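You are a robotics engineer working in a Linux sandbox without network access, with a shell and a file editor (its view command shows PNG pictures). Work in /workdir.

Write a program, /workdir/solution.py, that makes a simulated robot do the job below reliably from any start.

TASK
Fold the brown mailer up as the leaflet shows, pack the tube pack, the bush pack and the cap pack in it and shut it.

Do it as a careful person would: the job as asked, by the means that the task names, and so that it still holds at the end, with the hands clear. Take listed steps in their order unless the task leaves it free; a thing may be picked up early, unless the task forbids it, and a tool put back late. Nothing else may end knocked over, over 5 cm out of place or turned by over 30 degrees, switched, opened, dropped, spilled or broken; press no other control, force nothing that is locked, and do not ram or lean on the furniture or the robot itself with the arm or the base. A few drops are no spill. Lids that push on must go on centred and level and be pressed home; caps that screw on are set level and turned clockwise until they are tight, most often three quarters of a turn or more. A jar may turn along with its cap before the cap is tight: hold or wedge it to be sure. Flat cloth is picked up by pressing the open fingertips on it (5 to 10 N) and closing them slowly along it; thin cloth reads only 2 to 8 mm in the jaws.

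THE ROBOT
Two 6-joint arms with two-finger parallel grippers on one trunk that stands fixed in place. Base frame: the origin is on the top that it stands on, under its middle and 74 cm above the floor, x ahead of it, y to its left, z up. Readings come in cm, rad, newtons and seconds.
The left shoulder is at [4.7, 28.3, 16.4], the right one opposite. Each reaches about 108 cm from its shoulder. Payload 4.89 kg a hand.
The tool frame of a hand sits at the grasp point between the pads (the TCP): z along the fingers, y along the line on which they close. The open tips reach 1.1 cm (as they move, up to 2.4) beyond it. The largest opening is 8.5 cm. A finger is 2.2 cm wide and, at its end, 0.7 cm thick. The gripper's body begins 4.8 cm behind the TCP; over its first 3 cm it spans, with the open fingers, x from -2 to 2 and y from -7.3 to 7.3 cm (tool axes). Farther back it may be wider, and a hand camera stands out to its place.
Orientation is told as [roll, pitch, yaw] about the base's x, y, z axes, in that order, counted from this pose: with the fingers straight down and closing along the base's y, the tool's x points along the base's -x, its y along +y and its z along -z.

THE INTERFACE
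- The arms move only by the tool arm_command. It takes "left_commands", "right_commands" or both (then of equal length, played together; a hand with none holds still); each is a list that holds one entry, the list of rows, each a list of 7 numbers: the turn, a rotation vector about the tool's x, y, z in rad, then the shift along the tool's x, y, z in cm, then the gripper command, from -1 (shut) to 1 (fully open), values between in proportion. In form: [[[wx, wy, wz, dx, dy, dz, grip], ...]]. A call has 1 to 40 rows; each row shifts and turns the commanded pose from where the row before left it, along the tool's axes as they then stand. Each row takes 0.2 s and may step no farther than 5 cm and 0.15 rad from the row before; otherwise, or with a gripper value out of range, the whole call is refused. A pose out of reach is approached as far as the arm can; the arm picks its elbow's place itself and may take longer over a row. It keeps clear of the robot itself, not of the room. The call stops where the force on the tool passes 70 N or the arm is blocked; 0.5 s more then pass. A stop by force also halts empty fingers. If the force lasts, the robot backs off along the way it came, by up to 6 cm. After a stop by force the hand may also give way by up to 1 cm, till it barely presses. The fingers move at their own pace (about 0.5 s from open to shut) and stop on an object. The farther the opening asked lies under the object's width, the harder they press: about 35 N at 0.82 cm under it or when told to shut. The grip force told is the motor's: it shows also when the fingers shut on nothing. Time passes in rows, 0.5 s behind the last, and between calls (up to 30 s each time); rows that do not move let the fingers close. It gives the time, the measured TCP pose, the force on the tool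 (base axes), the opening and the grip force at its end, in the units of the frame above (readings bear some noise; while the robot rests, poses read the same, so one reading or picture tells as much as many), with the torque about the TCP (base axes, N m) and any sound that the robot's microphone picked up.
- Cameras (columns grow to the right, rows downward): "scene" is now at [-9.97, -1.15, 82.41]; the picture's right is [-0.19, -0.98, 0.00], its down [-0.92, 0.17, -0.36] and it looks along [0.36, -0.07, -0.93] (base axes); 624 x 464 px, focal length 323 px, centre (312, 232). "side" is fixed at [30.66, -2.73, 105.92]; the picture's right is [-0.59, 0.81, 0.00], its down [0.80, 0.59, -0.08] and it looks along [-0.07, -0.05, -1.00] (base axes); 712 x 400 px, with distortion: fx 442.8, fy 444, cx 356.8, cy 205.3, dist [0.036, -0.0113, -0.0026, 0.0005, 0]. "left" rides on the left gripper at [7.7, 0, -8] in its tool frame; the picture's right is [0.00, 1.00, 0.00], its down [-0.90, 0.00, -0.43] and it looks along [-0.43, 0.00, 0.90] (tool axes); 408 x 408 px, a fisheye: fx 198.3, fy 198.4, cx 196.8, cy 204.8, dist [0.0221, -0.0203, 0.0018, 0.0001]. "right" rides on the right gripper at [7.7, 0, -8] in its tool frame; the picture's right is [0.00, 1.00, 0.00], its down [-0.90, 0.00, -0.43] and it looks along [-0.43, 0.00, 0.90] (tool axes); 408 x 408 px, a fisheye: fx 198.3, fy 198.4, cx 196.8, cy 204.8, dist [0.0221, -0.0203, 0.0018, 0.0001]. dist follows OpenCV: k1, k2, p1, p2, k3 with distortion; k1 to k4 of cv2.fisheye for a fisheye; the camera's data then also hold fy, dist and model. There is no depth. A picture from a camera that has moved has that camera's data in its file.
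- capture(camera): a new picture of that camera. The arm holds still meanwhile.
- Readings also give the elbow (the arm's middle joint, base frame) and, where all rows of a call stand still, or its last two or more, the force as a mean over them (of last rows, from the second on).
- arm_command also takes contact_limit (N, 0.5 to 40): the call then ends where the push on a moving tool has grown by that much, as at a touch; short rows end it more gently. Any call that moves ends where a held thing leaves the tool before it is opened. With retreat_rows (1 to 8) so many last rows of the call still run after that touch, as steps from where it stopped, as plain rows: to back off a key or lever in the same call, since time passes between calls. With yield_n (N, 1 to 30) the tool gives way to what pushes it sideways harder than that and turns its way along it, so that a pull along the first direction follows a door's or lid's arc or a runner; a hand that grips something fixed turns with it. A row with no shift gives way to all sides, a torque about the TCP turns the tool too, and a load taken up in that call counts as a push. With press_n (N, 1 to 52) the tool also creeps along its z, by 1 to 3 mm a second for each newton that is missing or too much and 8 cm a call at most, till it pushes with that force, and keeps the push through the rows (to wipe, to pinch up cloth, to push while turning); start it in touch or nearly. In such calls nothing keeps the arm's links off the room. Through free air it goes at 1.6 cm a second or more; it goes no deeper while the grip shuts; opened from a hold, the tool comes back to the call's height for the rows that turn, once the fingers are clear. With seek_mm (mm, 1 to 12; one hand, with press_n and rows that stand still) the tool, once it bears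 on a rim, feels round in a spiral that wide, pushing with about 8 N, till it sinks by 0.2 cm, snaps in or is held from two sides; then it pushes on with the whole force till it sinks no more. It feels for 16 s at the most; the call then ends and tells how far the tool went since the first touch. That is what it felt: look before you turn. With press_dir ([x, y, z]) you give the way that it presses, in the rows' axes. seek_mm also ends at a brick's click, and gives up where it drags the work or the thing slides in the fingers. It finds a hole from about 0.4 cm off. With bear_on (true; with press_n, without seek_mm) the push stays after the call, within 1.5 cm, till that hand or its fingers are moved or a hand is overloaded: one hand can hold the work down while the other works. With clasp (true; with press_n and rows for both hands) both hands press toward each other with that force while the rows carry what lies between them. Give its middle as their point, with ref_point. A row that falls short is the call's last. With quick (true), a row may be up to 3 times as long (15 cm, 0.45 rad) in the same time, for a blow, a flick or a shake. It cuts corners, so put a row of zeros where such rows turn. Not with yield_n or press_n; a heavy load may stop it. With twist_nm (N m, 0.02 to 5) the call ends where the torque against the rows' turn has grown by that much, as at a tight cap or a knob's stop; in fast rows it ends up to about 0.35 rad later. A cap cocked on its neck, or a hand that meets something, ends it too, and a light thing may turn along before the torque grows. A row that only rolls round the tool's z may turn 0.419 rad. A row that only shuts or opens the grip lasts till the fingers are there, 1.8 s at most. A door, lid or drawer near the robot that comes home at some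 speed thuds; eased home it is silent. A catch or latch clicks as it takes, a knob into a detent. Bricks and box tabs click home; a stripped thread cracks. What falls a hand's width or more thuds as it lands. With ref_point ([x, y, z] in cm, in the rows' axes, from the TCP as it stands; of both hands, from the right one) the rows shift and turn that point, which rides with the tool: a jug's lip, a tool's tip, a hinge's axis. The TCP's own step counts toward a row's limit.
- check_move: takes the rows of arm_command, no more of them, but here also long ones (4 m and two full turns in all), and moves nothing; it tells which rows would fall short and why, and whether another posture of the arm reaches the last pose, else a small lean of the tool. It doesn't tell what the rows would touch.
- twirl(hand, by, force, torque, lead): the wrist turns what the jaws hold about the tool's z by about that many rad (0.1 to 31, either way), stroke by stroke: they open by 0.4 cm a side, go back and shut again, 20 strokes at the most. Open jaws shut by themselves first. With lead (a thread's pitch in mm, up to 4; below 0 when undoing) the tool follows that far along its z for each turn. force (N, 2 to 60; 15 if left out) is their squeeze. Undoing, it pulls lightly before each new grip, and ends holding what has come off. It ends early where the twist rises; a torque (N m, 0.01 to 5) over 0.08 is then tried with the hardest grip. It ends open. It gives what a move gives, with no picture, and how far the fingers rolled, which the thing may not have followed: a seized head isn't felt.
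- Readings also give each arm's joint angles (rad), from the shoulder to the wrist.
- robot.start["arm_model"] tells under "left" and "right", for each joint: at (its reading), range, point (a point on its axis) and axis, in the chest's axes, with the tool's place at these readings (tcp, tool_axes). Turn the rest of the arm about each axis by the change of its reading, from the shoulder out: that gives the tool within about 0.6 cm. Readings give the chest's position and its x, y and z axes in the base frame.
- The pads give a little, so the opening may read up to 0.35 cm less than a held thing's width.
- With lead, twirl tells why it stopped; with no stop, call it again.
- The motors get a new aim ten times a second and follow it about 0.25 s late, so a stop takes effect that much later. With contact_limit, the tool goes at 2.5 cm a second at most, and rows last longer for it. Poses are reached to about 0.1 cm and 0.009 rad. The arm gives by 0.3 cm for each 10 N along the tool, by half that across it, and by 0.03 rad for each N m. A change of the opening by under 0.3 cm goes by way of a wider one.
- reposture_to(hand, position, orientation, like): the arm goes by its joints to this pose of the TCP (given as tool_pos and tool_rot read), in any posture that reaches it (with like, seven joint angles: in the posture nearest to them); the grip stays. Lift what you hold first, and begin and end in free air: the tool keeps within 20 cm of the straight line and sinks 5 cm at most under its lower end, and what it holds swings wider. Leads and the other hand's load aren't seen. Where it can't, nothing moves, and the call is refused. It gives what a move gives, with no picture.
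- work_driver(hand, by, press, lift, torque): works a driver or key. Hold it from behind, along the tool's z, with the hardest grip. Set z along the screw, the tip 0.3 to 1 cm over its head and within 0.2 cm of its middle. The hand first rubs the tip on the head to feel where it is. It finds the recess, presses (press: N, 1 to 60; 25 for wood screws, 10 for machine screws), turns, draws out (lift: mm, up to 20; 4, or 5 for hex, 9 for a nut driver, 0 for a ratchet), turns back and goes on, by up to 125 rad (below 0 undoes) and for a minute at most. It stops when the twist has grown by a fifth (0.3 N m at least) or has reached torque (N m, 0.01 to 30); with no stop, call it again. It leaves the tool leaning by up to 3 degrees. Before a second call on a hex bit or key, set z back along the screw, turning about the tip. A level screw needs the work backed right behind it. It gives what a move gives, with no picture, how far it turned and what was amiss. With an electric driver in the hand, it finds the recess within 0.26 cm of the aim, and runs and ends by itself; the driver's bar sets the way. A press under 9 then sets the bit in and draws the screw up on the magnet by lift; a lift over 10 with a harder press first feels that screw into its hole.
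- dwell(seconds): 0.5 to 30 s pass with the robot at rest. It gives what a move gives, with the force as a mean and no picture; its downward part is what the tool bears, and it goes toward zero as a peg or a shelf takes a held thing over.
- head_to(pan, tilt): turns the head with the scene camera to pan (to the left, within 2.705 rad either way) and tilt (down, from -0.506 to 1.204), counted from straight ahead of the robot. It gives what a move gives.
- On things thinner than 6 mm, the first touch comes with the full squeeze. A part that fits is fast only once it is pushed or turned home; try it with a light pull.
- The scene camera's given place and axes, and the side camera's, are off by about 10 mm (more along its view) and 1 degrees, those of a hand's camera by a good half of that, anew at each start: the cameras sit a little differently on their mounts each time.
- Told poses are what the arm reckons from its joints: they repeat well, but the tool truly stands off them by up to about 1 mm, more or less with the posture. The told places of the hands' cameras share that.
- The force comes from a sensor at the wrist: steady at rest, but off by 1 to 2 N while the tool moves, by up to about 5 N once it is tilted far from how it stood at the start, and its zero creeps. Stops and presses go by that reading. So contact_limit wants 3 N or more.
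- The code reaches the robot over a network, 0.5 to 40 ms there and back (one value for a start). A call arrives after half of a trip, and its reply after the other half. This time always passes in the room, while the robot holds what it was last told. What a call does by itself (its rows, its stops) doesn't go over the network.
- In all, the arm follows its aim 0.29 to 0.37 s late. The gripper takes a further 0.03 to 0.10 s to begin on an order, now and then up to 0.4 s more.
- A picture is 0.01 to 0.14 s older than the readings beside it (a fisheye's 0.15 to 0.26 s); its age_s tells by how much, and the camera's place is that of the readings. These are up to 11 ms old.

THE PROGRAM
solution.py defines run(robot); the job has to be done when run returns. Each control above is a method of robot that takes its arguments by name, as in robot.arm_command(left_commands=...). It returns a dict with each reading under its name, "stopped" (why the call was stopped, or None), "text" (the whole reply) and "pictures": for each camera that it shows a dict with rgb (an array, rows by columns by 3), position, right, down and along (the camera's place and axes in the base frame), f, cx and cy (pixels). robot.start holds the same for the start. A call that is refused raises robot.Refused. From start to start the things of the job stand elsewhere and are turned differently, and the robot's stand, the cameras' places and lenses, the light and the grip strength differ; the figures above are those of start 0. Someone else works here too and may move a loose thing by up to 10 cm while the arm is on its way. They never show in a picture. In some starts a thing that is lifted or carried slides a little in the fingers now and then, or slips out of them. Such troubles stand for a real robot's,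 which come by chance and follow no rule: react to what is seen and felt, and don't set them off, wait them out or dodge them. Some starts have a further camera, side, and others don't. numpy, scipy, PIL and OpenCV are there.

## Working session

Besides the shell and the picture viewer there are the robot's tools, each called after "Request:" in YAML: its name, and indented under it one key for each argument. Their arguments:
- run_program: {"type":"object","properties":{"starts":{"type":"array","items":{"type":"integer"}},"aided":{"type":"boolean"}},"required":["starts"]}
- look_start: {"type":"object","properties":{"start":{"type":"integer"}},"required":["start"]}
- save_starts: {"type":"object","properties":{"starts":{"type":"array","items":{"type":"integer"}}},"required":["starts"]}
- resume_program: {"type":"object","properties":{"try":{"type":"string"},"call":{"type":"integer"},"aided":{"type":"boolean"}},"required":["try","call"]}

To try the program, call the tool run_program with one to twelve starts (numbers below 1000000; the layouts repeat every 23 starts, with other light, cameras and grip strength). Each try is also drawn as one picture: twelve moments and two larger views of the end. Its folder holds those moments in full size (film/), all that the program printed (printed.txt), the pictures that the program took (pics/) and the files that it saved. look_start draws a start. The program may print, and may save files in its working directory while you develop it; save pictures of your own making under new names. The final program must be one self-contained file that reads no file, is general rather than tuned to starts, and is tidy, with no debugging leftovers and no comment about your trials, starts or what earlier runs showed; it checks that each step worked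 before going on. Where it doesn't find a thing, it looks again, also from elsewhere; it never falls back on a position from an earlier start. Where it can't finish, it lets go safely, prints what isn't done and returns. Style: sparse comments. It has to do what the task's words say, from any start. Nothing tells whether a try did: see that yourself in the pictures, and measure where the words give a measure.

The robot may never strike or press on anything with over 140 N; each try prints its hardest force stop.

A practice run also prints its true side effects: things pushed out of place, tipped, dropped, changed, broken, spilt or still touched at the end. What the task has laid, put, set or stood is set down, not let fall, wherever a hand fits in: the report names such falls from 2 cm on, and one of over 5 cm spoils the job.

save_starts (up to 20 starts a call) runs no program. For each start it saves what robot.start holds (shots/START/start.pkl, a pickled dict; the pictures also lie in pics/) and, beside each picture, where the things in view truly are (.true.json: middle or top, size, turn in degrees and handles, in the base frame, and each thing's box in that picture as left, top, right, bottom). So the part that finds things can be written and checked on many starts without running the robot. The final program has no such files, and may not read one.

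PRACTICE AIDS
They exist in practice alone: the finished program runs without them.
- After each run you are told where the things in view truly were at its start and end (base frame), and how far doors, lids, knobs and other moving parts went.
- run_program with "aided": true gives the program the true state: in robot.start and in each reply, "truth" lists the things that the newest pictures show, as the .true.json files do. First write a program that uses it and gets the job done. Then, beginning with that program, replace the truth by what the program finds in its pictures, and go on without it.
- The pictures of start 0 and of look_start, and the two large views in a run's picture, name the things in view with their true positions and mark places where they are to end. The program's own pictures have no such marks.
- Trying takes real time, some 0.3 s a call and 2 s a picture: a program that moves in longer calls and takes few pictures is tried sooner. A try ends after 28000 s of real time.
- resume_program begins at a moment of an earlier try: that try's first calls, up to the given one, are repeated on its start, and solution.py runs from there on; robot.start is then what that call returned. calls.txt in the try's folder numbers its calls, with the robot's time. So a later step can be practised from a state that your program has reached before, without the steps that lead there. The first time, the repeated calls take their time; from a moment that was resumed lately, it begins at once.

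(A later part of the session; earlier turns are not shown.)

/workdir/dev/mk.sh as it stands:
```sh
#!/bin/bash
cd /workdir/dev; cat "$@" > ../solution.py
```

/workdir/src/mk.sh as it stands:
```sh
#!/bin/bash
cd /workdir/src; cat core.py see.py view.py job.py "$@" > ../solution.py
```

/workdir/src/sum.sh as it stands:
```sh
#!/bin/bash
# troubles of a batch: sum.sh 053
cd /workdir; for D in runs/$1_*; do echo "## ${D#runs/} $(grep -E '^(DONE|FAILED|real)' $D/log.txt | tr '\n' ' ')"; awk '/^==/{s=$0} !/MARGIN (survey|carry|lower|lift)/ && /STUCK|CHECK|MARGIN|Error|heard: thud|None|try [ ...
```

Request:
run_program:
  starts: [1024,1025,1026,1027,1028,1029,1030,1031,1032,1033,1034,1045]
  aided: true

```text
start 1024: the program ran to its end; ended at 635 s after 361 calls; force stops 0; side effects: none; picture: runs/080_start1024/film.png
truly, at the start (base frame, cm): brown mailer middle [20.1, 1.7, 0.2], turned 72.0 degrees; tube pack middle [33.9, -45.3, 0.9], turned 163.0 degrees; brown mailer inside top [19.7, 1.8, 0.3], turned 72.0 degrees; bush pack middle [24.3, 42.7, 0.9], turned 61.0 degrees; cap pack middle [34.8, 29.3, 0.9], turned -31.0 degrees; brown mailer front wall middle [28.8, -1.2, 0.2], turned to 0.0 degrees (shut 90.0, open 0.0); brown mailer left front ear middle [24.7, -13.1, 0.2], turned to -0.0 degrees (shut 90.0, open 0.0); brown mailer right front ear middle [32.6, 10.8, 0.2], turned to -0.0 degrees (shut 90.0, open 0.0); brown mailer right inner wall middle [26.6, 21.4, 0.2], turned to 0.0 degrees (shut 90.0, open 0.0); brown mailer right wall top middle [25.5, 18.0, 0.2], turned to 0.0 degrees (shut 90.0, open 0.0)
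truly, at the end (base frame, cm): brown mailer middle [17.4, -0.1, 0.2], turned 90.0 degrees; tube pack middle [13.3, 0.1, 1.2], turned -90.0 degrees; brown mailer inside top [17.0, -0.1, 0.3], turned 90.0 degrees; bush pack middle [18.6, -4.3, 1.2], turned 90.0 degrees; cap pack middle [18.5, 4.9, 1.2], turned 92.0 degrees; brown mailer left wall top middle [17.4, -10.1, 6.7], turned to 88.2 degrees (shut 90.0, open 0.0); brown mailer right wall top middle [17.3, 9.9, 6.7], turned to 84.9 degrees (shut 90.0, open 0.0); brown mailer left front ear middle [21.0, -10.1, 3.5], turned to 89.5 degrees (shut 90.0, open 0.0); brown mailer right front ear middle [20.9, 9.9, 3.5], turned to 89.5 degrees (shut 90.0, open 0.0); brown mailer left outer wall middle [17.4, -10.5, 3.4], turned to 89.6 degrees (shut 90.0, open 0.0); brown mailer left lid wing middle [17.4, -9.3, 4.2], turned to 89.0 degrees (shut 90.0, open 0.0); brown mailer right outer wall middle [17.3, 10.2, 3.4], turned to 89.6 degrees (shut 90.0, open 0.0); brown mailer right lid wing middle [17.3, 9.1, 4.2], turned to 89.0 degrees (shut 90.0, open 0.0); brown mailer left inner wall middle [17.4, -9.7, 3.5], turned to 91.2 degrees (shut 90.0, open 0.0); brown mailer right inner wall middle [17.3, 9.5, 3.5], turned to 94.4 degrees (shut 90.0, open 0.0); brown mailer left back ear middle [14.2, -10.1, 3.2], turned to 89.5 degrees (shut 90.0, open 0.0)
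truly, parts that move: brown mailer front wall turns from 90 (shut) to 0 (open) degrees: 0 at the start, -17.3 to 146.4 on the way, 84.1 at the end; brown mailer left front ear turns from 90 (shut) to 0 (open) degrees: -0 at the start, -23 to 151.7 on the way, 89.5 at the end; brown mailer right front ear turns from 90 (shut) to 0 (open) degrees: -0 at the start, -23 to 148.9 on the way, 89.5 at the end; brown mailer right inner wall turns from 90 (shut) to 0 (open) degrees: 0 at the start, 0 to 142.3 on the way, 94.4 at the end; brown mailer right wall top turns from 90 (shut) to 0 (open) degrees: 0 at the start, -0.1 to 90.8 on the way, 84.9 at the end; brown mailer right outer wall turns from 90 (shut) to 0 (open) degrees: -0 at the start, -0 to 90.5 on the way, 89.6 at the end; brown mailer right back ear turns from 90 (shut) to 0 (open) degrees: 0 at the start, 0 to 126.4 on the way, 89.5 at the end; brown mailer left outer wall turns from 90 (shut) to 0 (open) degrees: -0 at the start, -1.6 to 90.4 on the way, 89.6 at the end

start 1025: the program ran to its end; ended at 622 s after 362 calls; force stops 0; side effects: none; picture: runs/080_start1025/film.png
truly, at the start (base frame, cm): brown mailer middle [18.1, 5.8, 0.2], turned 67.0 degrees; tube pack middle [29.0, -27.2, 0.9], turned 142.0 degrees; brown mailer inside top [17.7, 5.9, 0.3], turned 67.0 degrees; bush pack middle [23.3, 35.8, 0.9], turned -3.0 degrees; cap pack middle [33.0, 43.0, 0.9], turned -87.0 degrees; brown mailer right front ear middle [31.3, 13.9, 0.2], turned to -0.0 degrees (shut 90.0, open 0.0); brown mailer front wall middle [26.5, 2.2, 0.2], turned to 0.0 degrees (shut 90.0, open 0.0); brown mailer right outer wall middle [23.4, 18.3, 0.2], turned to -0.0 degrees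 (shut 90.0, open 0.0); brown mailer right wall top middle [24.8, 21.6, 0.2], turned to 0.0 degrees (shut 90.0, open 0.0); brown mailer right inner wall middle [26.2, 24.9, 0.2], turned to 0.0 degrees (shut 90.0, open 0.0); brown mailer left front ear middle [21.5, -9.3, 0.2], turned to -0.0 degrees (shut 90.0, open 0.0); brown mailer right back ear middle [14.7, 20.9, 0.2], turned to 0.0 degrees (shut 90.0, open 0.0); brown mailer left outer wall middle [12.8, -6.7, 0.2], turned to -0.0 degrees (shut 90.0, open 0.0); brown mailer back wall middle [9.7, 9.3, 0.2], turned to -0.0 degrees (shut 90.0, open 0.0); brown mailer left wall top middle [11.4, -10.1, 0.2], turned to 0.0 degrees (shut 90.0, open 0.0)
truly, at the end (base frame, cm): brown mailer middle [17.4, -0.2, 0.2], turned 90.0 degrees; tube pack middle [13.4, 0.1, 1.2], turned 90.0 degrees; brown mailer inside top [17.0, -0.2, 0.3], turned 90.0 degrees; bush pack middle [18.2, 4.5, 1.2], turned 91.0 degrees; cap pack middle [18.6, -4.7, 1.2], turned -90.0 degrees; brown mailer left wall top middle [17.4, -10.2, 6.7], turned to 88.3 degrees (shut 90.0, open 0.0); brown mailer left front ear middle [21.0, -10.2, 3.5], turned to 89.6 degrees (shut 90.0, open 0.0); brown mailer right wall top middle [17.4, 9.8, 6.7], turned to 84.2 degrees (shut 90.0, open 0.0); brown mailer right front ear middle [21.0, 9.8, 3.5], turned to 89.5 degrees (shut 90.0, open 0.0); brown mailer left outer wall middle [17.4, -10.6, 3.4], turned to 89.6 degrees (shut 90.0, open 0.0); brown mailer left lid wing middle [17.4, -9.5, 4.1], turned to 89.0 degrees (shut 90.0, open 0.0); brown mailer left inner wall middle [17.4, -9.9, 3.5], turned to 91.1 degrees (shut 90.0, open 0.0); brown mailer right outer wall middle [17.4, 10.1, 3.4],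 turned to 89.6 degrees (shut 90.0, open 0.0); brown mailer right lid wing middle [17.4, 9.0, 4.1], turned to 89.0 degrees (shut 90.0, open 0.0); brown mailer right inner wall middle [17.4, 9.4, 3.5], turned to 95.2 degrees (shut 90.0, open 0.0); brown mailer left back ear middle [14.2, -10.2, 3.2], turned to 89.5 degrees (shut 90.0, open 0.0)
truly, parts that move: brown mailer right front ear turns from 90 (shut) to 0 (open) degrees: -0 at the start, -23.5 to 148.4 on the way, 89.5 at the end; brown mailer front wall turns from 90 (shut) to 0 (open) degrees: 0 at the start, -16.6 to 146.6 on the way, 84.1 at the end; brown mailer right outer wall turns from 90 (shut) to 0 (open) degrees: -0 at the start, -1.6 to 90.5 on the way, 89.6 at the end; brown mailer right wall top turns from 90 (shut) to 0 (open) degrees: 0 at the start, -0.1 to 90.2 on the way, 84.2 at the end; brown mailer right inner wall turns from 90 (shut) to 0 (open) degrees: 0 at the start, 0 to 143.1 on the way, 95.2 at the end; brown mailer left front ear turns from 90 (shut) to 0 (open) degrees: -0 at the start, -23.5 to 152.4 on the way, 89.6 at the end; brown mailer right back ear turns from 90 (shut) to 0 (open) degrees: 0 at the start, -0.1 to 129.3 on the way, 89.5 at the end; brown mailer left outer wall turns from 90 (shut) to 0 (open) degrees: -0 at the start, -2.3 to 90.4 on the way, 89.6 at the end

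start 1026: the program ran to its end; ended at 679 s after 388 calls; force stops 0; side effects: none; picture: runs/080_start1026/film.png
truly, at the start (base frame, cm): brown mailer middle [28.3, -0.1, 0.2], turned 112.0 degrees; tube pack middle [20.3, -38.3, 0.9], turned -66.0 degrees; brown mailer inside top [28.0, -0.3, 0.3], turned 112.0 degrees; bush pack middle [33.7, 33.8, 0.9], turned -144.0 degrees; cap pack middle [9.0, 24.4, 0.9], turned -53.0 degrees; brown mailer left front ear middle [41.4, -8.5, 0.2], turned to -0.0 degrees (shut 90.0, open 0.0); brown mailer left inner wall middle [36.0, -19.4, 0.2], turned to 0.0 degrees (shut 90.0, open 0.0); brown mailer left wall top middle [34.7, -16.1, 0.2], turned to 0.0 degrees (shut 90.0, open 0.0); brown mailer left outer wall middle [33.3, -12.8, 0.2], turned to -0.0 degrees (shut 90.0, open 0.0); brown mailer front wall middle [36.8, 3.2, 0.2], turned to 0.0 degrees (shut 90.0, open 0.0); brown mailer right front ear middle [32.1, 14.9, 0.2], turned to -0.0 degrees (shut 90.0, open 0.0); brown mailer left back ear middle [24.6, -15.2, 0.2], turned to 0.0 degrees (shut 90.0, open 0.0); brown mailer right wall top middle [22.0, 15.8, 0.2], turned to 0.0 degrees (shut 90.0, open 0.0); brown mailer right inner wall middle [20.7, 19.1, 0.2], turned to 0.0 degrees (shut 90.0, open 0.0); brown mailer right outer wall middle [23.3, 12.5, 0.2], turned to -0.0 degrees (shut 90.0, open 0.0)
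truly, at the end (base frame, cm): brown mailer middle [17.4, 0.0, 0.2], turned 89.0 degrees; tube pack middle [13.5, 0.0, 1.2], turned 89.0 degrees; brown mailer inside top [17.0, 0.0, 0.3], turned 89.0 degrees; bush pack middle [18.8, 4.2, 1.2], turned -90.0 degrees; cap pack middle [18.4, -4.3, 1.2], turned -92.0 degrees; brown mailer right wall top middle [17.6, 10.0, 6.7], turned to 82.4 degrees (shut 90.0, open 0.0); brown mailer left wall top middle [17.3, -10.0, 6.7], turned to 88.1 degrees (shut 90.0, open 0.0); brown mailer right front ear middle [21.2, 10.0, 3.5], turned to 89.5 degrees (shut 90.0, open 0.0); brown mailer left front ear middle [20.9, -10.0, 3.5], turned to 89.5 degrees (shut 90.0, open 0.0); brown mailer right outer wall middle [17.6, 10.4, 3.4], turned to 89.6 degrees (shut 90.0, open 0.0); brown mailer right lid wing middle [17.6, 9.3, 4.2], turned to 89.0 degrees (shut 90.0, open 0.0); brown mailer left outer wall middle [17.3, -10.3, 3.4], turned to 89.6 degrees (shut 90.0, open 0.0); brown mailer left lid wing middle [17.3, -9.2, 4.2], turned to 89.0 degrees (shut 90.0, open 0.0); brown mailer right inner wall middle [17.6, 9.7, 3.5], turned to 96.9 degrees (shut 90.0, open 0.0); brown mailer left inner wall middle [17.3, -9.6, 3.5], turned to 91.3 degrees (shut 90.0, open 0.0); brown mailer right back ear middle [14.4, 10.1, 3.2], turned to 89.5 degrees (shut 90.0, open 0.0)
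truly, parts that move: brown mailer left front ear turns from 90 (shut) to 0 (open) degrees: -0 at the start, -23.4 to 148.5 on the way, 89.5 at the end; brown mailer left inner wall turns from 90 (shut) to 0 (open) degrees: 0 at the start, 0 to 143.8 on the way, 91.3 at the end; brown mailer left wall top turns from 90 (shut) to 0 (open) degrees: 0 at the start, -0.3 to 90.4 on the way, 88.1 at the end; brown mailer left outer wall turns from 90 (shut) to 0 (open) degrees: -0 at the start, -0.1 to 90.5 on the way, 89.6 at the end; brown mailer front wall turns from 90 (shut) to 0 (open) degrees: 0 at the start, -17 to 146.6 on the way, 84.1 at the end; brown mailer right front ear turns from 90 (shut) to 0 (open) degrees: -0 at the start, -23.4 to 149.8 on the way, 89.5 at the end; brown mailer left back ear turns from 90 (shut) to 0 (open) degrees: 0 at the start, 0 to 129.6 on the way, 89.5 at the end; brown mailer right wall top turns from 90 (shut) to 0 (open) degrees: 0 at the start, -0.2 to 89 on the way, 82.4 at the end

start 1027: the program ran to its end; ended at 624 s after 364 calls; force stops 0; side effects: none; picture: runs/080_start1027/film.png
truly, at the start (base frame, cm): brown mailer middle [28.3, -13.7, 0.2], turned 80.0 degrees; tube pack middle [26.8, -53.5, 0.9], turned -148.0 degrees; brown mailer inside top [27.9, -13.6, 0.3], turned 80.0 degrees; bush pack middle [14.6, 21.4, 0.9], turned -62.0 degrees; cap pack middle [30.8, 17.7, 0.9], turned 155.0 degrees; brown mailer right front ear middle [39.3, -2.7, 0.2], turned to -0.0 degrees (shut 90.0, open 0.0); brown mailer right inner wall middle [31.7, 6.7, 0.2], turned to 0.0 degrees (shut 90.0, open 0.0); brown mailer right wall top middle [31.1, 3.3, 0.2], turned to 0.0 degrees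 (shut 90.0, open 0.0); brown mailer right outer wall middle [30.5, -0.3, 0.2], turned to -0.0 degrees (shut 90.0, open 0.0); brown mailer front wall middle [37.3, -15.2, 0.2], turned to 0.0 degrees (shut 90.0, open 0.0); brown mailer left front ear middle [35.1, -27.6, 0.2], turned to -0.0 degrees (shut 90.0, open 0.0); brown mailer left inner wall middle [24.8, -34.1, 0.2], turned to 0.0 degrees (shut 90.0, open 0.0)
truly, at the end (base frame, cm): brown mailer middle [17.4, -0.3, 0.2], turned 90.0 degrees; tube pack middle [13.4, -0.6, 1.2], turned 90.0 degrees; brown mailer inside top [17.0, -0.3, 0.3], turned 90.0 degrees; bush pack middle [18.3, 3.9, 1.2], turned -89.0 degrees; cap pack middle [18.6, -4.7, 1.2], turned 88.0 degrees; brown mailer left wall top middle [17.4, -10.3, 6.7], turned to 89.3 degrees (shut 90.0, open 0.0); brown mailer right wall top middle [17.3, 9.7, 6.7], turned to 86.6 degrees (shut 90.0, open 0.0); brown mailer left front ear middle [21.0, -10.3, 3.5], turned to 89.5 degrees (shut 90.0, open 0.0); brown mailer right front ear middle [20.9, 9.7, 3.5], turned to 89.5 degrees (shut 90.0, open 0.0); brown mailer left outer wall middle [17.4, -10.7, 3.4], turned to 89.6 degrees (shut 90.0, open 0.0); brown mailer left lid wing middle [17.4, -9.6, 4.2], turned to 89.0 degrees (shut 90.0, open 0.0); brown mailer right outer wall middle [17.3, 10.0, 3.4], turned to 89.6 degrees (shut 90.0, open 0.0); brown mailer right lid wing middle [17.4, 8.9, 4.2], turned to 88.8 degrees (shut 90.0, open 0.0); brown mailer left inner wall middle [17.4, -10.0, 3.5], turned to 90.1 degrees (shut 90.0, open 0.0); brown mailer right inner wall middle [17.3, 9.3, 3.5], turned to 93.0 degrees (shut 90.0, open 0.0); brown mailer left back ear middle [14.2, -10.3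, 3.2], turned to 89.5 degrees (shut 90.0, open 0.0)
truly, parts that move: brown mailer right front ear turns from 90 (shut) to 0 (open) degrees: -0 at the start, -24.9 to 149.7 on the way, 89.5 at the end; brown mailer right inner wall turns from 90 (shut) to 0 (open) degrees: 0 at the start, 0 to 142.9 on the way, 93 at the end; brown mailer right wall top turns from 90 (shut) to 0 (open) degrees: 0 at the start, -0.1 to 93.6 on the way, 86.6 at the end; brown mailer right outer wall turns from 90 (shut) to 0 (open) degrees: -0 at the start, -1.9 to 90.5 on the way, 89.6 at the end; brown mailer front wall turns from 90 (shut) to 0 (open) degrees: 0 at the start, -18.1 to 147.1 on the way, 84.2 at the end; brown mailer left front ear turns from 90 (shut) to 0 (open) degrees: -0 at the start, -24.9 to 147 on the way, 89.5 at the end; brown mailer left inner wall turns from 90 (shut) to 0 (open) degrees: 0 at the start, 0 to 142.6 on the way, 90.1 at the end; brown mailer left outer wall turns from 90 (shut) to 0 (open) degrees: -0 at the start, -0.1 to 90.5 on the way, 89.6 at the end

start 1028: the program ran to its end; ended at 768 s after 437 calls; force stops 0; side effects: none; picture: runs/080_start1028/film.png
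truly, at the start (base frame, cm): brown mailer middle [21.5, -15.2, 0.2], turned 123.0 degrees; tube pack middle [27.4, -60.0, 0.9], turned -138.0 degrees; brown mailer inside top [21.1, -15.4, 0.3], turned 123.0 degrees; bush pack middle [23.0, 16.7, 0.9], turned 20.0 degrees; cap pack middle [9.1, 16.1, 0.9], turned 86.0 degrees; brown mailer front wall middle [29.2, -10.3, 0.2], turned to 0.0 degrees (shut 90.0, open 0.0); brown mailer left front ear middle [35.9, -21.0, 0.2], turned to -0.0 degrees (shut 90.0, open 0.0); brown mailer right front ear middle [22.3, 0.3, 0.2], turned to -0.0 degrees (shut 90.0, open 0.0); brown mailer left outer wall middle [28.8, -26.7, 0.2], turned to -0.0 degrees (shut 90.0, open 0.0); brown mailer left inner wall middle [32.6, -32.7, 0.2], turned to 0.0 degrees (shut 90.0, open 0.0); brown mailer left wall top middle [30.7, -29.7, 0.2], turned to 0.0 degrees (shut 90.0, open 0.0); brown mailer right outer wall middle [14.2, -3.7, 0.2], turned to -0.0 degrees (shut 90.0, open 0.0); brown mailer right wall top middle [12.2, -0.7, 0.2], turned to 0.0 degrees (shut 90.0, open 0.0)
truly, at the end (base frame, cm): brown mailer middle [17.8, -0.2, 0.2], turned 90.0 degrees; tube pack middle [13.8, -0.6, 1.2], turned 90.0 degrees; brown mailer inside top [17.4, -0.2, 0.3], turned 90.0 degrees; bush pack middle [18.8, 4.3, 1.2], turned 93.0 degrees; cap pack middle [19.1, -4.9, 1.2], turned 88.0 degrees; brown mailer left wall top middle [17.8, -10.2, 6.7], turned to 87.1 degrees (shut 90.0, open 0.0); brown mailer left front ear middle [21.5, -10.2, 3.5], turned to 89.6 degrees (shut 90.0, open 0.0); brown mailer right wall top middle [17.8, 9.8, 6.7], turned to 82.1 degrees (shut 90.0, open 0.0); brown mailer right front ear middle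 [21.5, 9.8, 3.5], turned to 89.5 degrees (shut 90.0, open 0.0); brown mailer left outer wall middle [17.8, -10.6, 3.4], turned to 89.6 degrees (shut 90.0, open 0.0); brown mailer left lid wing middle [17.7, -9.5, 4.0], turned to 89.0 degrees (shut 90.0, open 0.0); brown mailer left inner wall middle [17.8, -9.9, 3.5], turned to 92.2 degrees (shut 90.0, open 0.0); brown mailer right outer wall middle [17.8, 10.1, 3.4], turned to 89.6 degrees (shut 90.0, open 0.0); brown mailer right lid wing middle [17.7, 9.0, 4.0], turned to 89.0 degrees (shut 90.0, open 0.0); brown mailer right inner wall middle [17.8, 9.4, 3.5], turned to 97.2 degrees (shut 90.0, open 0.0); brown mailer left back ear middle [14.6, -10.2, 3.2], turned to 89.5 degrees (shut 90.0, open 0.0)
truly, parts that move: brown mailer front wall turns from 90 (shut) to 0 (open) degrees: 0 at the start, -13.4 to 145.9 on the way, 84 at the end; brown mailer left front ear turns from 90 (shut) to 0 (open) degrees: -0 at the start, -21.7 to 149 on the way, 89.6 at the end; brown mailer right front ear turns from 90 (shut) to 0 (open) degrees: -0 at the start, -21.7 to 149.7 on the way, 89.5 at the end; brown mailer left outer wall turns from 90 (shut) to 0 (open) degrees: -0 at the start, -0 to 90.5 on the way, 89.6 at the end; brown mailer left inner wall turns from 90 (shut) to 0 (open) degrees: 0 at the start, 0 to 142.6 on the way, 92.2 at the end; brown mailer left wall top turns from 90 (shut) to 0 (open) degrees: 0 at the start, -0.5 to 89.7 on the way, 87.1 at the end; brown mailer right outer wall turns from 90 (shut) to 0 (open) degrees: -0 at the start, -0.1 to 90.7 on the way, 89.6 at the end; brown mailer right wall top turns from 90 (shut) to 0 (open) degrees: 0 at the start, -0.2 to 88.8 on the way,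 82.1 at the end

start 1029: the program ran to its end; ended at 614 s after 359 calls; force stops 0; side effects: none; picture: runs/080_start1029/film.png
truly, at the start (base frame, cm): brown mailer middle [25.8, -3.8, 0.2], turned 67.0 degrees; tube pack middle [29.8, -36.4, 0.9], turned 143.0 degrees; brown mailer inside top [25.4, -3.6, 0.3], turned 67.0 degrees; bush pack middle [35.4, 41.0, 0.9], turned 173.0 degrees; cap pack middle [17.9, 31.2, 0.9], turned -173.0 degrees; brown mailer front wall middle [34.2, -7.3, 0.2], turned to 0.0 degrees (shut 90.0, open 0.0); brown mailer left front ear middle [29.2, -18.9, 0.2], turned to -0.0 degrees (shut 90.0, open 0.0); brown mailer right front ear middle [39.0, 4.4, 0.2], turned to -0.0 degrees (shut 90.0, open 0.0); brown mailer right inner wall middle [33.8, 15.4, 0.2], turned to 0.0 degrees (shut 90.0, open 0.0); brown mailer right wall top middle [32.4, 12.1, 0.2], turned to 0.0 degrees (shut 90.0, open 0.0); brown mailer left outer wall middle [20.5, -16.3, 0.2], turned to -0.0 degrees (shut 90.0, open 0.0); brown mailer right outer wall middle [31.0, 8.8, 0.2], turned to -0.0 degrees (shut 90.0, open 0.0)
truly, at the end (base frame, cm): brown mailer middle [18.0, -0.2, 0.2], turned 91.0 degrees; tube pack middle [14.1, -0.2, 1.2], turned 89.0 degrees; brown mailer inside top [17.6, -0.2, 0.3], turned 91.0 degrees; bush pack middle [19.4, 4.1, 1.2], turned -88.0 degrees; cap pack middle [19.1, -4.6, 1.2], turned 90.0 degrees; brown mailer left wall top middle [18.1, -10.2, 6.7], turned to 87.4 degrees (shut 90.0, open 0.0); brown mailer right wall top middle [17.9, 9.8, 6.7], turned to 82.7 degrees (shut 90.0, open 0.0); brown mailer left front ear middle [21.7, -10.2, 3.5], turned to 89.6 degrees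 (shut 90.0, open 0.0); brown mailer right front ear middle [21.5, 9.9, 3.5], turned to 89.5 degrees (shut 90.0, open 0.0); brown mailer left outer wall middle [18.1, -10.5, 3.4], turned to 89.6 degrees (shut 90.0, open 0.0); brown mailer left lid wing middle [18.0, -9.4, 4.1], turned to 89.0 degrees (shut 90.0, open 0.0); brown mailer left inner wall middle [18.1, -9.8, 3.5], turned to 92.0 degrees (shut 90.0, open 0.0); brown mailer right outer wall middle [17.9, 10.2, 3.4], turned to 89.6 degrees (shut 90.0, open 0.0); brown mailer right lid wing middle [17.8, 9.1, 4.1], turned to 88.9 degrees (shut 90.0, open 0.0); brown mailer right inner wall middle [17.9, 9.5, 3.5], turned to 96.7 degrees (shut 90.0, open 0.0); brown mailer left back ear middle [14.8, -10.2, 3.3], turned to 89.5 degrees (shut 90.0, open 0.0)
truly, parts that move: brown mailer front wall turns from 90 (shut) to 0 (open) degrees: 0 at the start, -16.6 to 146.4 on the way, 84 at the end; brown mailer left front ear turns from 90 (shut) to 0 (open) degrees: -0 at the start, -22.9 to 150.5 on the way, 89.6 at the end; brown mailer right front ear turns from 90 (shut) to 0 (open) degrees: -0 at the start, -22.9 to 150.5 on the way, 89.5 at the end; brown mailer right inner wall turns from 90 (shut) to 0 (open) degrees: 0 at the start, 0 to 142.4 on the way, 96.7 at the end; brown mailer right wall top turns from 90 (shut) to 0 (open) degrees: 0 at the start, -0.2 to 89.6 on the way, 82.7 at the end; brown mailer left outer wall turns from 90 (shut) to 0 (open) degrees: -0 at the start, -1.5 to 90.4 on the way, 89.6 at the end; brown mailer right outer wall turns from 90 (shut) to 0 (open) degrees: -0 at the start, -0.1 to 91.3 on the way, 89.6 at the end; brown mailer right back ear turns from 90 (shut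) to 0 (open) degrees: 0 at the start, 0 to 129.8 on the way, 89.5 at the end

start 1030: the program ran to its end; ended at 798 s after 461 calls; force stops 0; side effects: none; picture: runs/080_start1030/film.png
truly, at the start (base frame, cm): brown mailer middle [15.3, 12.6, 0.2], turned -89.0 degrees; tube pack middle [24.0, 43.8, 0.9], turned 179.0 degrees; brown mailer inside top [15.7, 12.6, 0.3], turned -89.0 degrees; bush pack middle [19.2, -30.7, 0.9], turned 74.0 degrees; cap pack middle [31.7, -16.2, 0.9], turned 1.0 degrees; leaflet middle [59.3, 13.3, 13.3], turned -90.0 degrees; bench bin middle [63.5, 61.0, 3.0], turned -87.0 degrees; brown mailer right lid wing middle [33.8, 1.4, 0.2], turned to 0.0 degrees (shut 90.0, open 0.0); brown mailer left lid wing middle [33.3, 24.6, 0.2], turned to 0.0 degrees (shut 90.0, open 0.0); supply carton middle [63.5, -41.0, 5.0], turned -94.0 degrees; brown mailer tuck flap middle [42.1, 13.2, 0.2], turned to -0.0 degrees (shut 90.0, open 0.0); brown mailer left back ear middle [24.1, 25.4, 0.2], turned to 0.0 degrees (shut 90.0, open 0.0); brown mailer right back ear middle [24.6, 0.2, 0.2], turned to 0.0 degrees (shut 90.0, open 0.0); brown mailer lid middle [33.5, 13.0, 0.2], turned to -0.0 degrees (shut 90.0, open 0.0)
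truly, at the end (base frame, cm): brown mailer middle [17.6, -0.1, 0.2], turned 89.0 degrees; tube pack middle [13.6, 0.0, 1.2], turned -91.0 degrees; brown mailer inside top [17.2, -0.1, 0.3], turned 89.0 degrees; bush pack middle [18.5, -4.9, 1.2], turned -91.0 degrees; cap pack middle [18.5, 4.6, 1.2], turned 90.0 degrees; leaflet middle [59.3, 13.3, 13.3], turned -90.0 degrees; brown mailer left wall top middle [17.5, -10.1, 6.7], turned to 89.6 degrees (shut 90.0, open 0.0); supply carton middle [63.5, -41.0, 5.0], turned -94.0 degrees; brown mailer right wall top middle [17.7, 9.9, 6.7], turned to 87.4 degrees (shut 90.0, open 0.0); brown mailer left front ear middle [21.1, -10.2, 3.5], turned to 89.5 degrees (shut 90.0, open 0.0); brown mailer right front ear middle [21.3, 9.9, 3.5], turned to 89.5 degrees (shut 90.0, open 0.0); brown mailer left outer wall middle [17.5, -10.5, 3.4], turned to 89.6 degrees (shut 90.0, open 0.0); brown mailer left lid wing middle [17.5, -9.3, 4.1], turned to 88.9 degrees (shut 90.0, open 0.0); brown mailer right outer wall middle [17.8, 10.2, 3.4], turned to 89.6 degrees (shut 90.0, open 0.0); brown mailer right lid wing middle [17.7, 9.1, 4.1], turned to 88.7 degrees (shut 90.0, open 0.0); brown mailer left inner wall middle [17.5, -9.7, 3.5], turned to 89.9 degrees (shut 90.0, open 0.0)
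truly, parts that move: brown mailer right lid wing turns from 90 (shut) to 0 (open) degrees: 0 at the start, -0.3 to 96.2 on the way, 88.7 at the end; brown mailer left lid wing turns from 90 (shut) to 0 (open) degrees: 0 at the start, 0 to 97.7 on the way, 88.9 at the end; brown mailer tuck flap turns from 90 (shut) to 0 (open) degrees: -0 at the start, -0 to 106.9 on the way, 89.4 at the end; brown mailer left back ear turns from 90 (shut) to 0 (open) degrees: 0 at the start, -0.3 to 132.2 on the way, 89.5 at the end; brown mailer right back ear turns from 90 (shut) to 0 (open) degrees: 0 at the start, 0 to 129.7 on the way, 89.5 at the end; brown mailer lid turns from 90 (shut) to 0 (open) degrees: -0 at the start, -0.1 to 89.9 on the way, 89.9 at the end; brown mailer back wall turns from 90 (shut) to 0 (open) degrees: -0 at the start, -0.1 to 137.1 on the way, 91.2 at the end; brown mailer right inner wall turns from 90 (shut) to 0 (open) degrees: 0 at the start, 0 to 144.3 on the way, 92.2 at the end

start 1031: the program ran to its end; ended at 678 s after 394 calls; force stops 0; side effects: none; picture: runs/080_start1031/film.png
truly, at the start (base frame, cm): brown mailer middle [20.8, -0.7, 0.2], turned 92.0 degrees; tube pack middle [23.4, -35.9, 0.9], turned 176.0 degrees; brown mailer inside top [20.4, -0.8, 0.3], turned 92.0 degrees; bush pack middle [31.1, 32.9, 0.9], turned 94.0 degrees; cap pack middle [8.5, 29.1, 0.9], turned 14.0 degrees; brown mailer left front ear middle [30.2, -13.1, 0.2], turned to -0.0 degrees (shut 90.0, open 0.0); brown mailer front wall middle [29.9, -0.5, 0.2], turned to 0.0 degrees (shut 90.0, open 0.0); brown mailer right front ear middle [29.4, 12.2, 0.2], turned to -0.0 degrees (shut 90.0, open 0.0)
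truly, at the end (base frame, cm): brown mailer middle [17.6, 0.0, 0.2], turned 90.0 degrees; tube pack middle [13.5, 0.4, 1.2], turned 90.0 degrees; brown mailer inside top [17.2, 0.0, 0.3], turned 90.0 degrees; bush pack middle [18.4, 4.7, 1.2], turned -89.0 degrees; cap pack middle [18.6, -4.5, 1.2], turned -92.0 degrees; brown mailer left wall top middle [17.6, -10.0, 6.7], turned to 88.3 degrees (shut 90.0, open 0.0); brown mailer right wall top middle [17.5, 10.0, 6.7], turned to 83.5 degrees (shut 90.0, open 0.0); brown mailer left front ear middle [21.2, -10.0, 3.5], turned to 89.5 degrees (shut 90.0, open 0.0); brown mailer right front ear middle [21.1, 10.0, 3.5], turned to 89.5 degrees (shut 90.0, open 0.0); brown mailer left outer wall middle [17.6, -10.4, 3.4], turned to 89.6 degrees (shut 90.0, open 0.0); brown mailer left lid wing middle [17.6, -9.3, 4.2], turned to 88.6 degrees (shut 90.0, open 0.0); brown mailer right outer wall middle [17.5, 10.3, 3.4], turned to 89.6 degrees (shut 90.0, open 0.0); brown mailer right lid wing middle [17.5, 9.2, 4.2], turned to 89.0 degrees (shut 90.0, open 0.0); brown mailer left inner wall middle [17.6, -9.7, 3.5], turned to 91.5 degrees (shut 90.0, open 0.0); brown mailer right inner wall middle [17.5, 9.6, 3.5], turned to 95.8 degrees (shut 90.0, open 0.0); brown mailer left back ear middle [14.4, -10.1, 3.2], turned to 89.5 degrees (shut 90.0, open 0.0)
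truly, parts that move: brown mailer left front ear turns from 90 (shut) to 0 (open) degrees: -0 at the start, -23 to 146.8 on the way, 89.5 at the end; brown mailer front wall turns from 90 (shut) to 0 (open) degrees: 0 at the start, -17.1 to 146.4 on the way, 84.2 at the end; brown mailer right front ear turns from 90 (shut) to 0 (open) degrees: -0 at the start, -23 to 149 on the way, 89.5 at the end; brown mailer left wall top turns from 90 (shut) to 0 (open) degrees: 0 at the start, -0.3 to 90.3 on the way, 88.3 at the end; brown mailer left outer wall turns from 90 (shut) to 0 (open) degrees: -0 at the start, -0 to 90.4 on the way, 89.6 at the end; brown mailer left inner wall turns from 90 (shut) to 0 (open) degrees: 0 at the start, 0 to 143.7 on the way, 91.5 at the end; brown mailer right wall top turns from 90 (shut) to 0 (open) degrees: 0 at the start, -0.2 to 90 on the way, 83.5 at the end; brown mailer right inner wall turns from 90 (shut) to 0 (open) degrees: 0 at the start, 0 to 142.3 on the way, 95.8 at the end

start 1032: the program ran to its end; ended at 262 s after 237 calls; force stops 0; side effects: none; picture: runs/080_start1032/film.png
truly, at the start (base frame, cm): brown mailer middle [14.5, 8.3, 0.2], turned -81.0 degrees; tube pack middle [27.1, 36.3, 0.9], turned 84.0 degrees; brown mailer inside top [14.9, 8.4, 0.3], turned -81.0 degrees; bush pack middle [29.8, -13.9, 0.9], turned 74.0 degrees; cap pack middle [14.6, -28.3, 0.9], turned 18.0 degrees; leaflet middle [57.0, 14.0, 13.3], turned -94.0 degrees; supply carton middle [63.5, -41.0, 5.0], turned -94.0 degrees; brown mailer tuck flap middle [41.0, 12.7, 0.2], turned to -0.0 degrees (shut 90.0, open 0.0); brown mailer left lid wing middle [30.6, 22.8, 0.2], turned to 0.0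 degrees (shut 90.0, open 0.0); brown mailer lid middle [32.4, 11.3, 0.2], turned to -0.0 degrees (shut 90.0, open 0.0); bench bin middle [63.5, 61.0, 3.0], turned -87.0 degrees; brown mailer right lid wing middle [34.4, -0.1, 0.2], turned to 0.0 degrees (shut 90.0, open 0.0)
truly, at the end (base frame, cm): brown mailer middle [14.5, 8.3, 0.2], turned -81.0 degrees; tube pack middle [27.1, 36.3, 0.9], turned 84.0 degrees; brown mailer inside top [14.9, 8.4, 0.3], turned -81.0 degrees; bush pack middle [31.7, -34.4, 0.9], turned 90.0 degrees; cap pack middle [9.6, -34.5, 0.9], turned 1.0 degrees; brown mailer left lid wing middle [30.6, 22.8, 0.2], turned to 0.0 degrees (shut 90.0, open 0.0); leaflet middle [57.0, 14.0, 13.3], turned -94.0 degrees; brown mailer tuck flap middle [41.0, 12.7, 0.2], turned to -0.0 degrees (shut 90.0, open 0.0); brown mailer left back ear middle [21.4, 22.3, 0.2], turned to 0.0 degrees (shut 90.0, open 0.0); brown mailer lid middle [32.4, 11.3, 0.2], turned to -0.0 degrees (shut 90.0, open 0.0); supply carton middle [63.5, -41.0, 5.0], turned -94.0 degrees; brown mailer back wall middle [23.6, 9.8, 0.2], turned to -0.0 degrees (shut 90.0, open 0.0); brown mailer left wall top middle [11.7, 25.3, 0.2], turned to 0.0 degrees (shut 90.0, open 0.0); brown mailer right inner wall middle [17.9, -12.1, 0.2], turned to 0.0 degrees (shut 90.0, open 0.0); brown mailer left inner wall middle [11.1, 28.8, 0.2], turned to 0.0 degrees (shut 90.0, open 0.0); brown mailer left outer wall middle [12.3, 21.7, 0.2], turned to -0.0 degrees (shut 90.0, open 0.0)
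truly, parts that move: brown mailer tuck flap turns from 90 (shut) to 0 (open) degrees: -0 at the start, -0 to -0 on the way, -0 at the end; brown mailer left lid wing turns from 90 (shut) to 0 (open) degrees: 0 at the start, 0 to 0 on the way, 0 at the end; brown mailer lid turns from 90 (shut) to 0 (open) degrees: -0 at the start, -0 to -0 on the way, -0 at the end; brown mailer right lid wing turns from 90 (shut) to 0 (open) degrees: 0 at the start, 0 to 0 on the way, 0 at the end; brown mailer back wall turns from 90 (shut) to 0 (open) degrees: -0 at the start, -0 to -0 on the way, -0 at the end; brown mailer left back ear turns from 90 (shut) to 0 (open) degrees: 0 at the start, 0 to 0 on the way, 0 at the end; brown mailer right inner wall turns from 90 (shut) to 0 (open) degrees: 0 at the start, 0 to 0 on the way, 0 at the end; brown mailer right back ear turns from 90 (shut) to 0 (open) degrees: 0 at the start, 0 to 0 on the way, 0 at the end

start 1033: the program ran to its end; ended at 633 s after 361 calls; force stops 0; side effects: none; picture: runs/080_start1033/film.png
truly, at the start (base frame, cm): brown mailer middle [27.4, -4.3, 0.2], turned 116.0 degrees; tube pack middle [25.0, -44.5, 0.9], turned 5.0 degrees; brown mailer inside top [27.1, -4.5, 0.3], turned 116.0 degrees; bush pack middle [4.4, 23.5, 0.9], turned 28.0 degrees; cap pack middle [18.6, 29.6, 0.9], turned 84.0 degrees; brown mailer left inner wall middle [36.6, -22.9, 0.2], turned to 0.0 degrees (shut 90.0, open 0.0); brown mailer left front ear middle [41.1, -11.6, 0.2], turned to -0.0 degrees (shut 90.0, open 0.0); brown mailer left wall top middle [35.0, -19.7, 0.2], turned to 0.0 degrees (shut 90.0, open 0.0); brown mailer right front ear middle [29.9, 11.0, 0.2], turned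 to -0.0 degrees (shut 90.0, open 0.0); brown mailer left outer wall middle [33.4, -16.5, 0.2], turned to -0.0 degrees (shut 90.0, open 0.0); brown mailer front wall middle [35.6, -0.3, 0.2], turned to 0.0 degrees (shut 90.0, open 0.0); brown mailer right outer wall middle [21.4, 7.9, 0.2], turned to -0.0 degrees (shut 90.0, open 0.0); brown mailer left back ear middle [24.9, -19.6, 0.2], turned to 0.0 degrees (shut 90.0, open 0.0); brown mailer right wall top middle [19.8, 11.1, 0.2], turned to 0.0 degrees (shut 90.0, open 0.0); brown mailer right inner wall middle [18.3, 14.3, 0.2], turned to 0.0 degrees (shut 90.0, open 0.0)
truly, at the end (base frame, cm): brown mailer middle [17.6, 0.0, 0.2], turned 89.0 degrees; tube pack middle [13.6, 0.1, 1.2], turned -90.0 degrees; brown mailer inside top [17.2, 0.0, 0.3], turned 89.0 degrees; bush pack middle [18.4, -3.9, 1.2], turned -91.0 degrees; cap pack middle [18.8, 4.5, 1.2], turned 93.0 degrees; brown mailer right wall top middle [17.7, 10.0, 6.7], turned to 85.8 degrees (shut 90.0, open 0.0); brown mailer left wall top middle [17.5, -10.1, 6.7], turned to 88.5 degrees (shut 90.0, open 0.0); brown mailer right front ear middle [21.3, 9.9, 3.5], turned to 89.5 degrees (shut 90.0, open 0.0); brown mailer left front ear middle [21.1, -10.1, 3.5], turned to 89.5 degrees (shut 90.0, open 0.0); brown mailer right outer wall middle [17.7, 10.3, 3.4], turned to 89.6 degrees (shut 90.0, open 0.0); brown mailer right lid wing middle [17.5, 9.2, 4.2], turned to 89.0 degrees (shut 90.0, open 0.0); brown mailer left outer wall middle [17.5, -10.4, 3.4], turned to 89.6 degrees (shut 90.0, open 0.0); brown mailer right inner wall middle [17.7, 9.6, 3.5], turned to 93.6 degrees (shut 90.0, open 0.0); brown mailer left lid wing middle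 [17.3, -9.3, 4.2], turned to 89.0 degrees (shut 90.0, open 0.0); brown mailer left inner wall middle [17.5, -9.7, 3.5], turned to 90.9 degrees (shut 90.0, open 0.0); brown mailer right back ear middle [14.4, 10.0, 3.3], turned to 89.5 degrees (shut 90.0, open 0.0)
truly, parts that move: brown mailer left inner wall turns from 90 (shut) to 0 (open) degrees: 0 at the start, 0 to 143.1 on the way, 90.9 at the end; brown mailer left front ear turns from 90 (shut) to 0 (open) degrees: -0 at the start, -24.2 to 151.4 on the way, 89.5 at the end; brown mailer left wall top turns from 90 (shut) to 0 (open) degrees: 0 at the start, -0.3 to 91.3 on the way, 88.5 at the end; brown mailer right front ear turns from 90 (shut) to 0 (open) degrees: -0 at the start, -24.2 to 150.4 on the way, 89.5 at the end; brown mailer left outer wall turns from 90 (shut) to 0 (open) degrees: -0 at the start, -0 to 90.5 on the way, 89.6 at the end; brown mailer front wall turns from 90 (shut) to 0 (open) degrees: 0 at the start, -18.1 to 146.9 on the way, 84.2 at the end; brown mailer right outer wall turns from 90 (shut) to 0 (open) degrees: -0 at the start, -1.9 to 90.5 on the way, 89.6 at the end; brown mailer left back ear turns from 90 (shut) to 0 (open) degrees: 0 at the start, 0 to 132.3 on the way, 89.5 at the end

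start 1034: the program ran to its end; ended at 679 s after 398 calls; force stops 0; side effects: none; picture: runs/080_start1034/film.png
truly, at the start (base frame, cm): brown mailer middle [24.3, 2.3, 0.2], turned 98.0 degrees; tube pack middle [22.5, -30.3, 0.9], turned 122.0 degrees; brown mailer inside top [23.9, 2.2, 0.3], turned 98.0 degrees; bush pack middle [19.7, 36.3, 0.9], turned 66.0 degrees; cap pack middle [32.7, 33.8, 0.9], turned -84.0 degrees; brown mailer left front ear middle [35.0, -8.9, 0.2], turned to -0.0 degrees (shut 90.0, open 0.0); brown mailer front wall middle [33.3, 3.6, 0.2], turned to 0.0 degrees (shut 90.0, open 0.0); brown mailer left outer wall middle [26.2, -11.2, 0.2], turned to -0.0 degrees (shut 90.0, open 0.0); brown mailer left wall top middle [26.7, -14.7, 0.2], turned to 0.0 degrees (shut 90.0, open 0.0); brown mailer left inner wall middle [27.2, -18.2, 0.2], turned to 0.0 degrees (shut 90.0, open 0.0); brown mailer right front ear middle [31.4, 16.1, 0.2], turned to -0.0 degrees (shut 90.0, open 0.0)
truly, at the end (base frame, cm): brown mailer middle [17.3, -0.2, 0.2], turned 90.0 degrees; tube pack middle [13.3, -0.2, 1.2], turned -90.0 degrees; brown mailer inside top [16.9, -0.2, 0.3], turned 90.0 degrees; bush pack middle [18.5, 4.6, 1.2], turned -89.0 degrees; cap pack middle [18.6, -4.9, 1.2], turned -92.0 degrees; brown mailer left wall top middle [17.3, -10.2, 6.7], turned to 87.6 degrees (shut 90.0, open 0.0); brown mailer left front ear middle [20.9, -10.2, 3.5], turned to 89.6 degrees (shut 90.0, open 0.0); brown mailer right wall top middle [17.3, 9.9, 6.7], turned to 81.7 degrees (shut 90.0, open 0.0); brown mailer right front ear middle [20.9, 9.9, 3.5], turned to 89.5 degrees (shut 90.0, open 0.0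); brown mailer left outer wall middle [17.3, -10.5, 3.4], turned to 89.6 degrees (shut 90.0, open 0.0); brown mailer left lid wing middle [17.3, -9.4, 4.1], turned to 88.9 degrees (shut 90.0, open 0.0); brown mailer left inner wall middle [17.3, -9.8, 3.5], turned to 91.8 degrees (shut 90.0, open 0.0); brown mailer right outer wall middle [17.3, 10.2, 3.4], turned to 89.6 degrees (shut 90.0, open 0.0); brown mailer right lid wing middle [17.3, 9.1, 4.1], turned to 89.0 degrees (shut 90.0, open 0.0); brown mailer right inner wall middle [17.3, 9.5, 3.6], turned to 97.7 degrees (shut 90.0, open 0.0); brown mailer left back ear middle [14.1, -10.2, 3.2], turned to 89.5 degrees (shut 90.0, open 0.0)
truly, parts that move: brown mailer left front ear turns from 90 (shut) to 0 (open) degrees: -0 at the start, -25.3 to 151.5 on the way, 89.6 at the end; brown mailer front wall turns from 90 (shut) to 0 (open) degrees: 0 at the start, -16.9 to 147.3 on the way, 84.1 at the end; brown mailer left outer wall turns from 90 (shut) to 0 (open) degrees: -0 at the start, -0 to 90.4 on the way, 89.6 at the end; brown mailer left wall top turns from 90 (shut) to 0 (open) degrees: 0 at the start, -0.5 to 92.6 on the way, 87.6 at the end; brown mailer left inner wall turns from 90 (shut) to 0 (open) degrees: 0 at the start, 0 to 144.4 on the way, 91.8 at the end; brown mailer right front ear turns from 90 (shut) to 0 (open) degrees: -0 at the start, -25.3 to 150.8 on the way, 89.5 at the end; brown mailer right outer wall turns from 90 (shut) to 0 (open) degrees: -0 at the start, -1.6 to 90.5 on the way, 89.6 at the end; brown mailer right wall top turns from 90 (shut) to 0 (open) degrees: 0 at the start, -0.2 to 89.1 on the way, 81.7 at the end

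start 1045: the program ran to its end; ended at 780 s after 453 calls; force stops 0; side effects: none; picture: runs/080_start1045/film.png
truly, at the start (base frame, cm): brown mailer middle [15.6, -1.0, 0.2], turned 70.0 degrees; tube pack middle [0.4, -27.2, 0.9], turned 123.0 degrees; brown mailer inside top [15.2, -0.9, 0.3], turned 70.0 degrees; bush pack middle [20.8, 31.3, 0.9], turned -6.0 degrees; cap pack middle [0.2, 29.1, 0.9], turned 9.0 degrees; brown mailer right front ear middle [28.4, 7.7, 0.2], turned to -0.0 degrees (shut 90.0, open 0.0); brown mailer front wall middle [24.2, -4.2, 0.2], turned to 0.0 degrees (shut 90.0, open 0.0); brown mailer right outer wall middle [20.3, 11.7, 0.2], turned to -0.0 degrees (shut 90.0, open 0.0); brown mailer right wall top middle [21.6, 15.1, 0.2], turned to 0.0 degrees (shut 90.0, open 0.0); brown mailer right inner wall middle [22.8, 18.4, 0.2], turned to 0.0 degrees (shut 90.0, open 0.0)
truly, at the end (base frame, cm): brown mailer middle [17.9, -0.1, 0.2], turned 90.0 degrees; tube pack middle [13.9, -0.1, 1.2], turned -90.0 degrees; brown mailer inside top [17.5, -0.1, 0.3], turned 90.0 degrees; bush pack middle [19.0, 4.8, 1.2], turned 91.0 degrees; cap pack middle [19.2, -4.7, 1.2], turned 88.0 degrees; brown mailer right wall top middle [17.9, 10.0, 6.7], turned to 85.4 degrees (shut 90.0, open 0.0); brown mailer left wall top middle [17.9, -10.1, 6.7], turned to 88.6 degrees (shut 90.0, open 0.0); brown mailer left front ear middle [21.5, -10.1, 3.5], turned to 89.5 degrees (shut 90.0, open 0.0); brown mailer right front ear middle [21.4, 10.0, 3.5], turned to 89.5 degrees (shut 90.0, open 0.0); brown mailer left outer wall middle [17.9, -10.4, 3.4], turned to 89.6 degrees (shut 90.0, open 0.0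); brown mailer left lid wing middle [17.9, -9.3, 4.2], turned to 88.9 degrees (shut 90.0, open 0.0); brown mailer right outer wall middle [17.9, 10.3, 3.4], turned to 89.6 degrees (shut 90.0, open 0.0); brown mailer right lid wing middle [17.9, 9.2, 4.2], turned to 89.0 degrees (shut 90.0, open 0.0); brown mailer right inner wall middle [17.9, 9.6, 3.5], turned to 93.9 degrees (shut 90.0, open 0.0); brown mailer left inner wall middle [17.9, -9.7, 3.5], turned to 90.8 degrees (shut 90.0, open 0.0); brown mailer right back ear middle [14.7, 9.9, 3.2], turned to 89.5 degrees (shut 90.0, open 0.0)
truly, parts that move: brown mailer right front ear turns from 90 (shut) to 0 (open) degrees: -0 at the start, -21.8 to 149.4 on the way, 89.5 at the end; brown mailer front wall turns from 90 (shut) to 0 (open) degrees: 0 at the start, -18.3 to 146 on the way, 84.2 at the end; brown mailer right outer wall turns from 90 (shut) to 0 (open) degrees: -0 at the start, -2 to 90.5 on the way, 89.6 at the end; brown mailer right wall top turns from 90 (shut) to 0 (open) degrees: 0 at the start, -0.2 to 92.1 on the way, 85.4 at the end; brown mailer right inner wall turns from 90 (shut) to 0 (open) degrees: 0 at the start, 0 to 143.2 on the way, 93.9 at the end; brown mailer left front ear turns from 90 (shut) to 0 (open) degrees: -0 at the start, -21.8 to 146.8 on the way, 89.5 at the end; brown mailer right back ear turns from 90 (shut) to 0 (open) degrees: 0 at the start, -0.4 to 129.1 on the way, 89.5 at the end; brown mailer left outer wall turns from 90 (shut) to 0 (open) degrees: -0 at the start, -0 to 90.4 on the way, 89.6 at the end
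```

```bash
cd /workdir/src; ./sum.sh 080 10; ./mk.sh
```

```text
## 080_start1024 DONE t=634 real 1093 
## 080_start1025 DONE t=622 real 1047 
## 080_start1026 DONE t=679 real 1100 
  == pack the tube pack try 0 #203 t=363
      plan tube 20,-38,112 None 0.7s
      find tube 26 None None
  == pack the tube pack try 1 #224 t=397
  == pack the cap pack try 0 #278 t=492
      STUCK the cap pack is not in the jaws
  == pack the cap pack try 1 #297 t=520
      find cap 35 None None
## 080_start1027 DONE t=624 real 1037 
## 080_start1028 DONE t=768 real 1203 
  == move the bush pack aside try 0 #11 t=11
      STUCK a finger has landed on the bush pack
  == move the bush pack aside try 1 #26 t=43
      STUCK the bush pack is not in the jaws
  == move the bush pack aside try 2 #52 t=84
## 080_start1029 DONE t=614 real 1080 
  == pack the cap pack try 1 #282 t=479
## 080_start1030 DONE t=798 real 1284 
  == pack the tube pack try 0 #297 t=516
      STUCK the tube pack is not in the jaws
  == pack the tube pack try 1 #317 t=546
      find tube 38 None None
## 080_start1031 DONE t=678 real 1101 
  == pack the cap pack try 1 #284 t=493
      STUCK the cap pack is not in the jaws
  == pack the cap pack try 2 #304 t=531
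      find cap 35 None None
## 080_start1032 FAILED move the cap pack aside real 438 
  == move the cap pack aside try 0 #36 t=51
      STUCK the cap pack is not in the jaws
  == move the cap pack aside try 1 #55 t=76
      STUCK the cap pack is not in the jaws
  == move the cap pack aside try 2 #79 t=112
      find cap 10 None None
      find cap 11 None None
      find cap 12 None None
      find cap 13 None None
      STUCK the cap pack is not seen
## 080_start1033 DONE t=633 real 1065 
  == pack the cap pack try 1 #283 t=498
## 080_start1034 DONE t=679 real 1111 
  == crease an inner wall try 1 #147 t=251
  == pack the bush pack try 1 #299 t=506
## 080_start1045 DONE t=780 real 1198 
  == pack the bush pack try 0 #238 t=429
      STUCK the bush pack is not in the jaws
  == pack the bush pack try 1 #257 t=461
      find bush 30 None None
      STUCK a finger has landed on the bush pack
  == pack the bush pack try 2 #285 t=493
      find bush 34 None None
  == pack the bush pack try 3 #324 t=544
  == pack the cap pack try 0 #346 t=576
      CHECK left hand would fall short: row 9, 10, 11, 12, 13, 14, 15 (row 9: the arm would meet the robot's body
```

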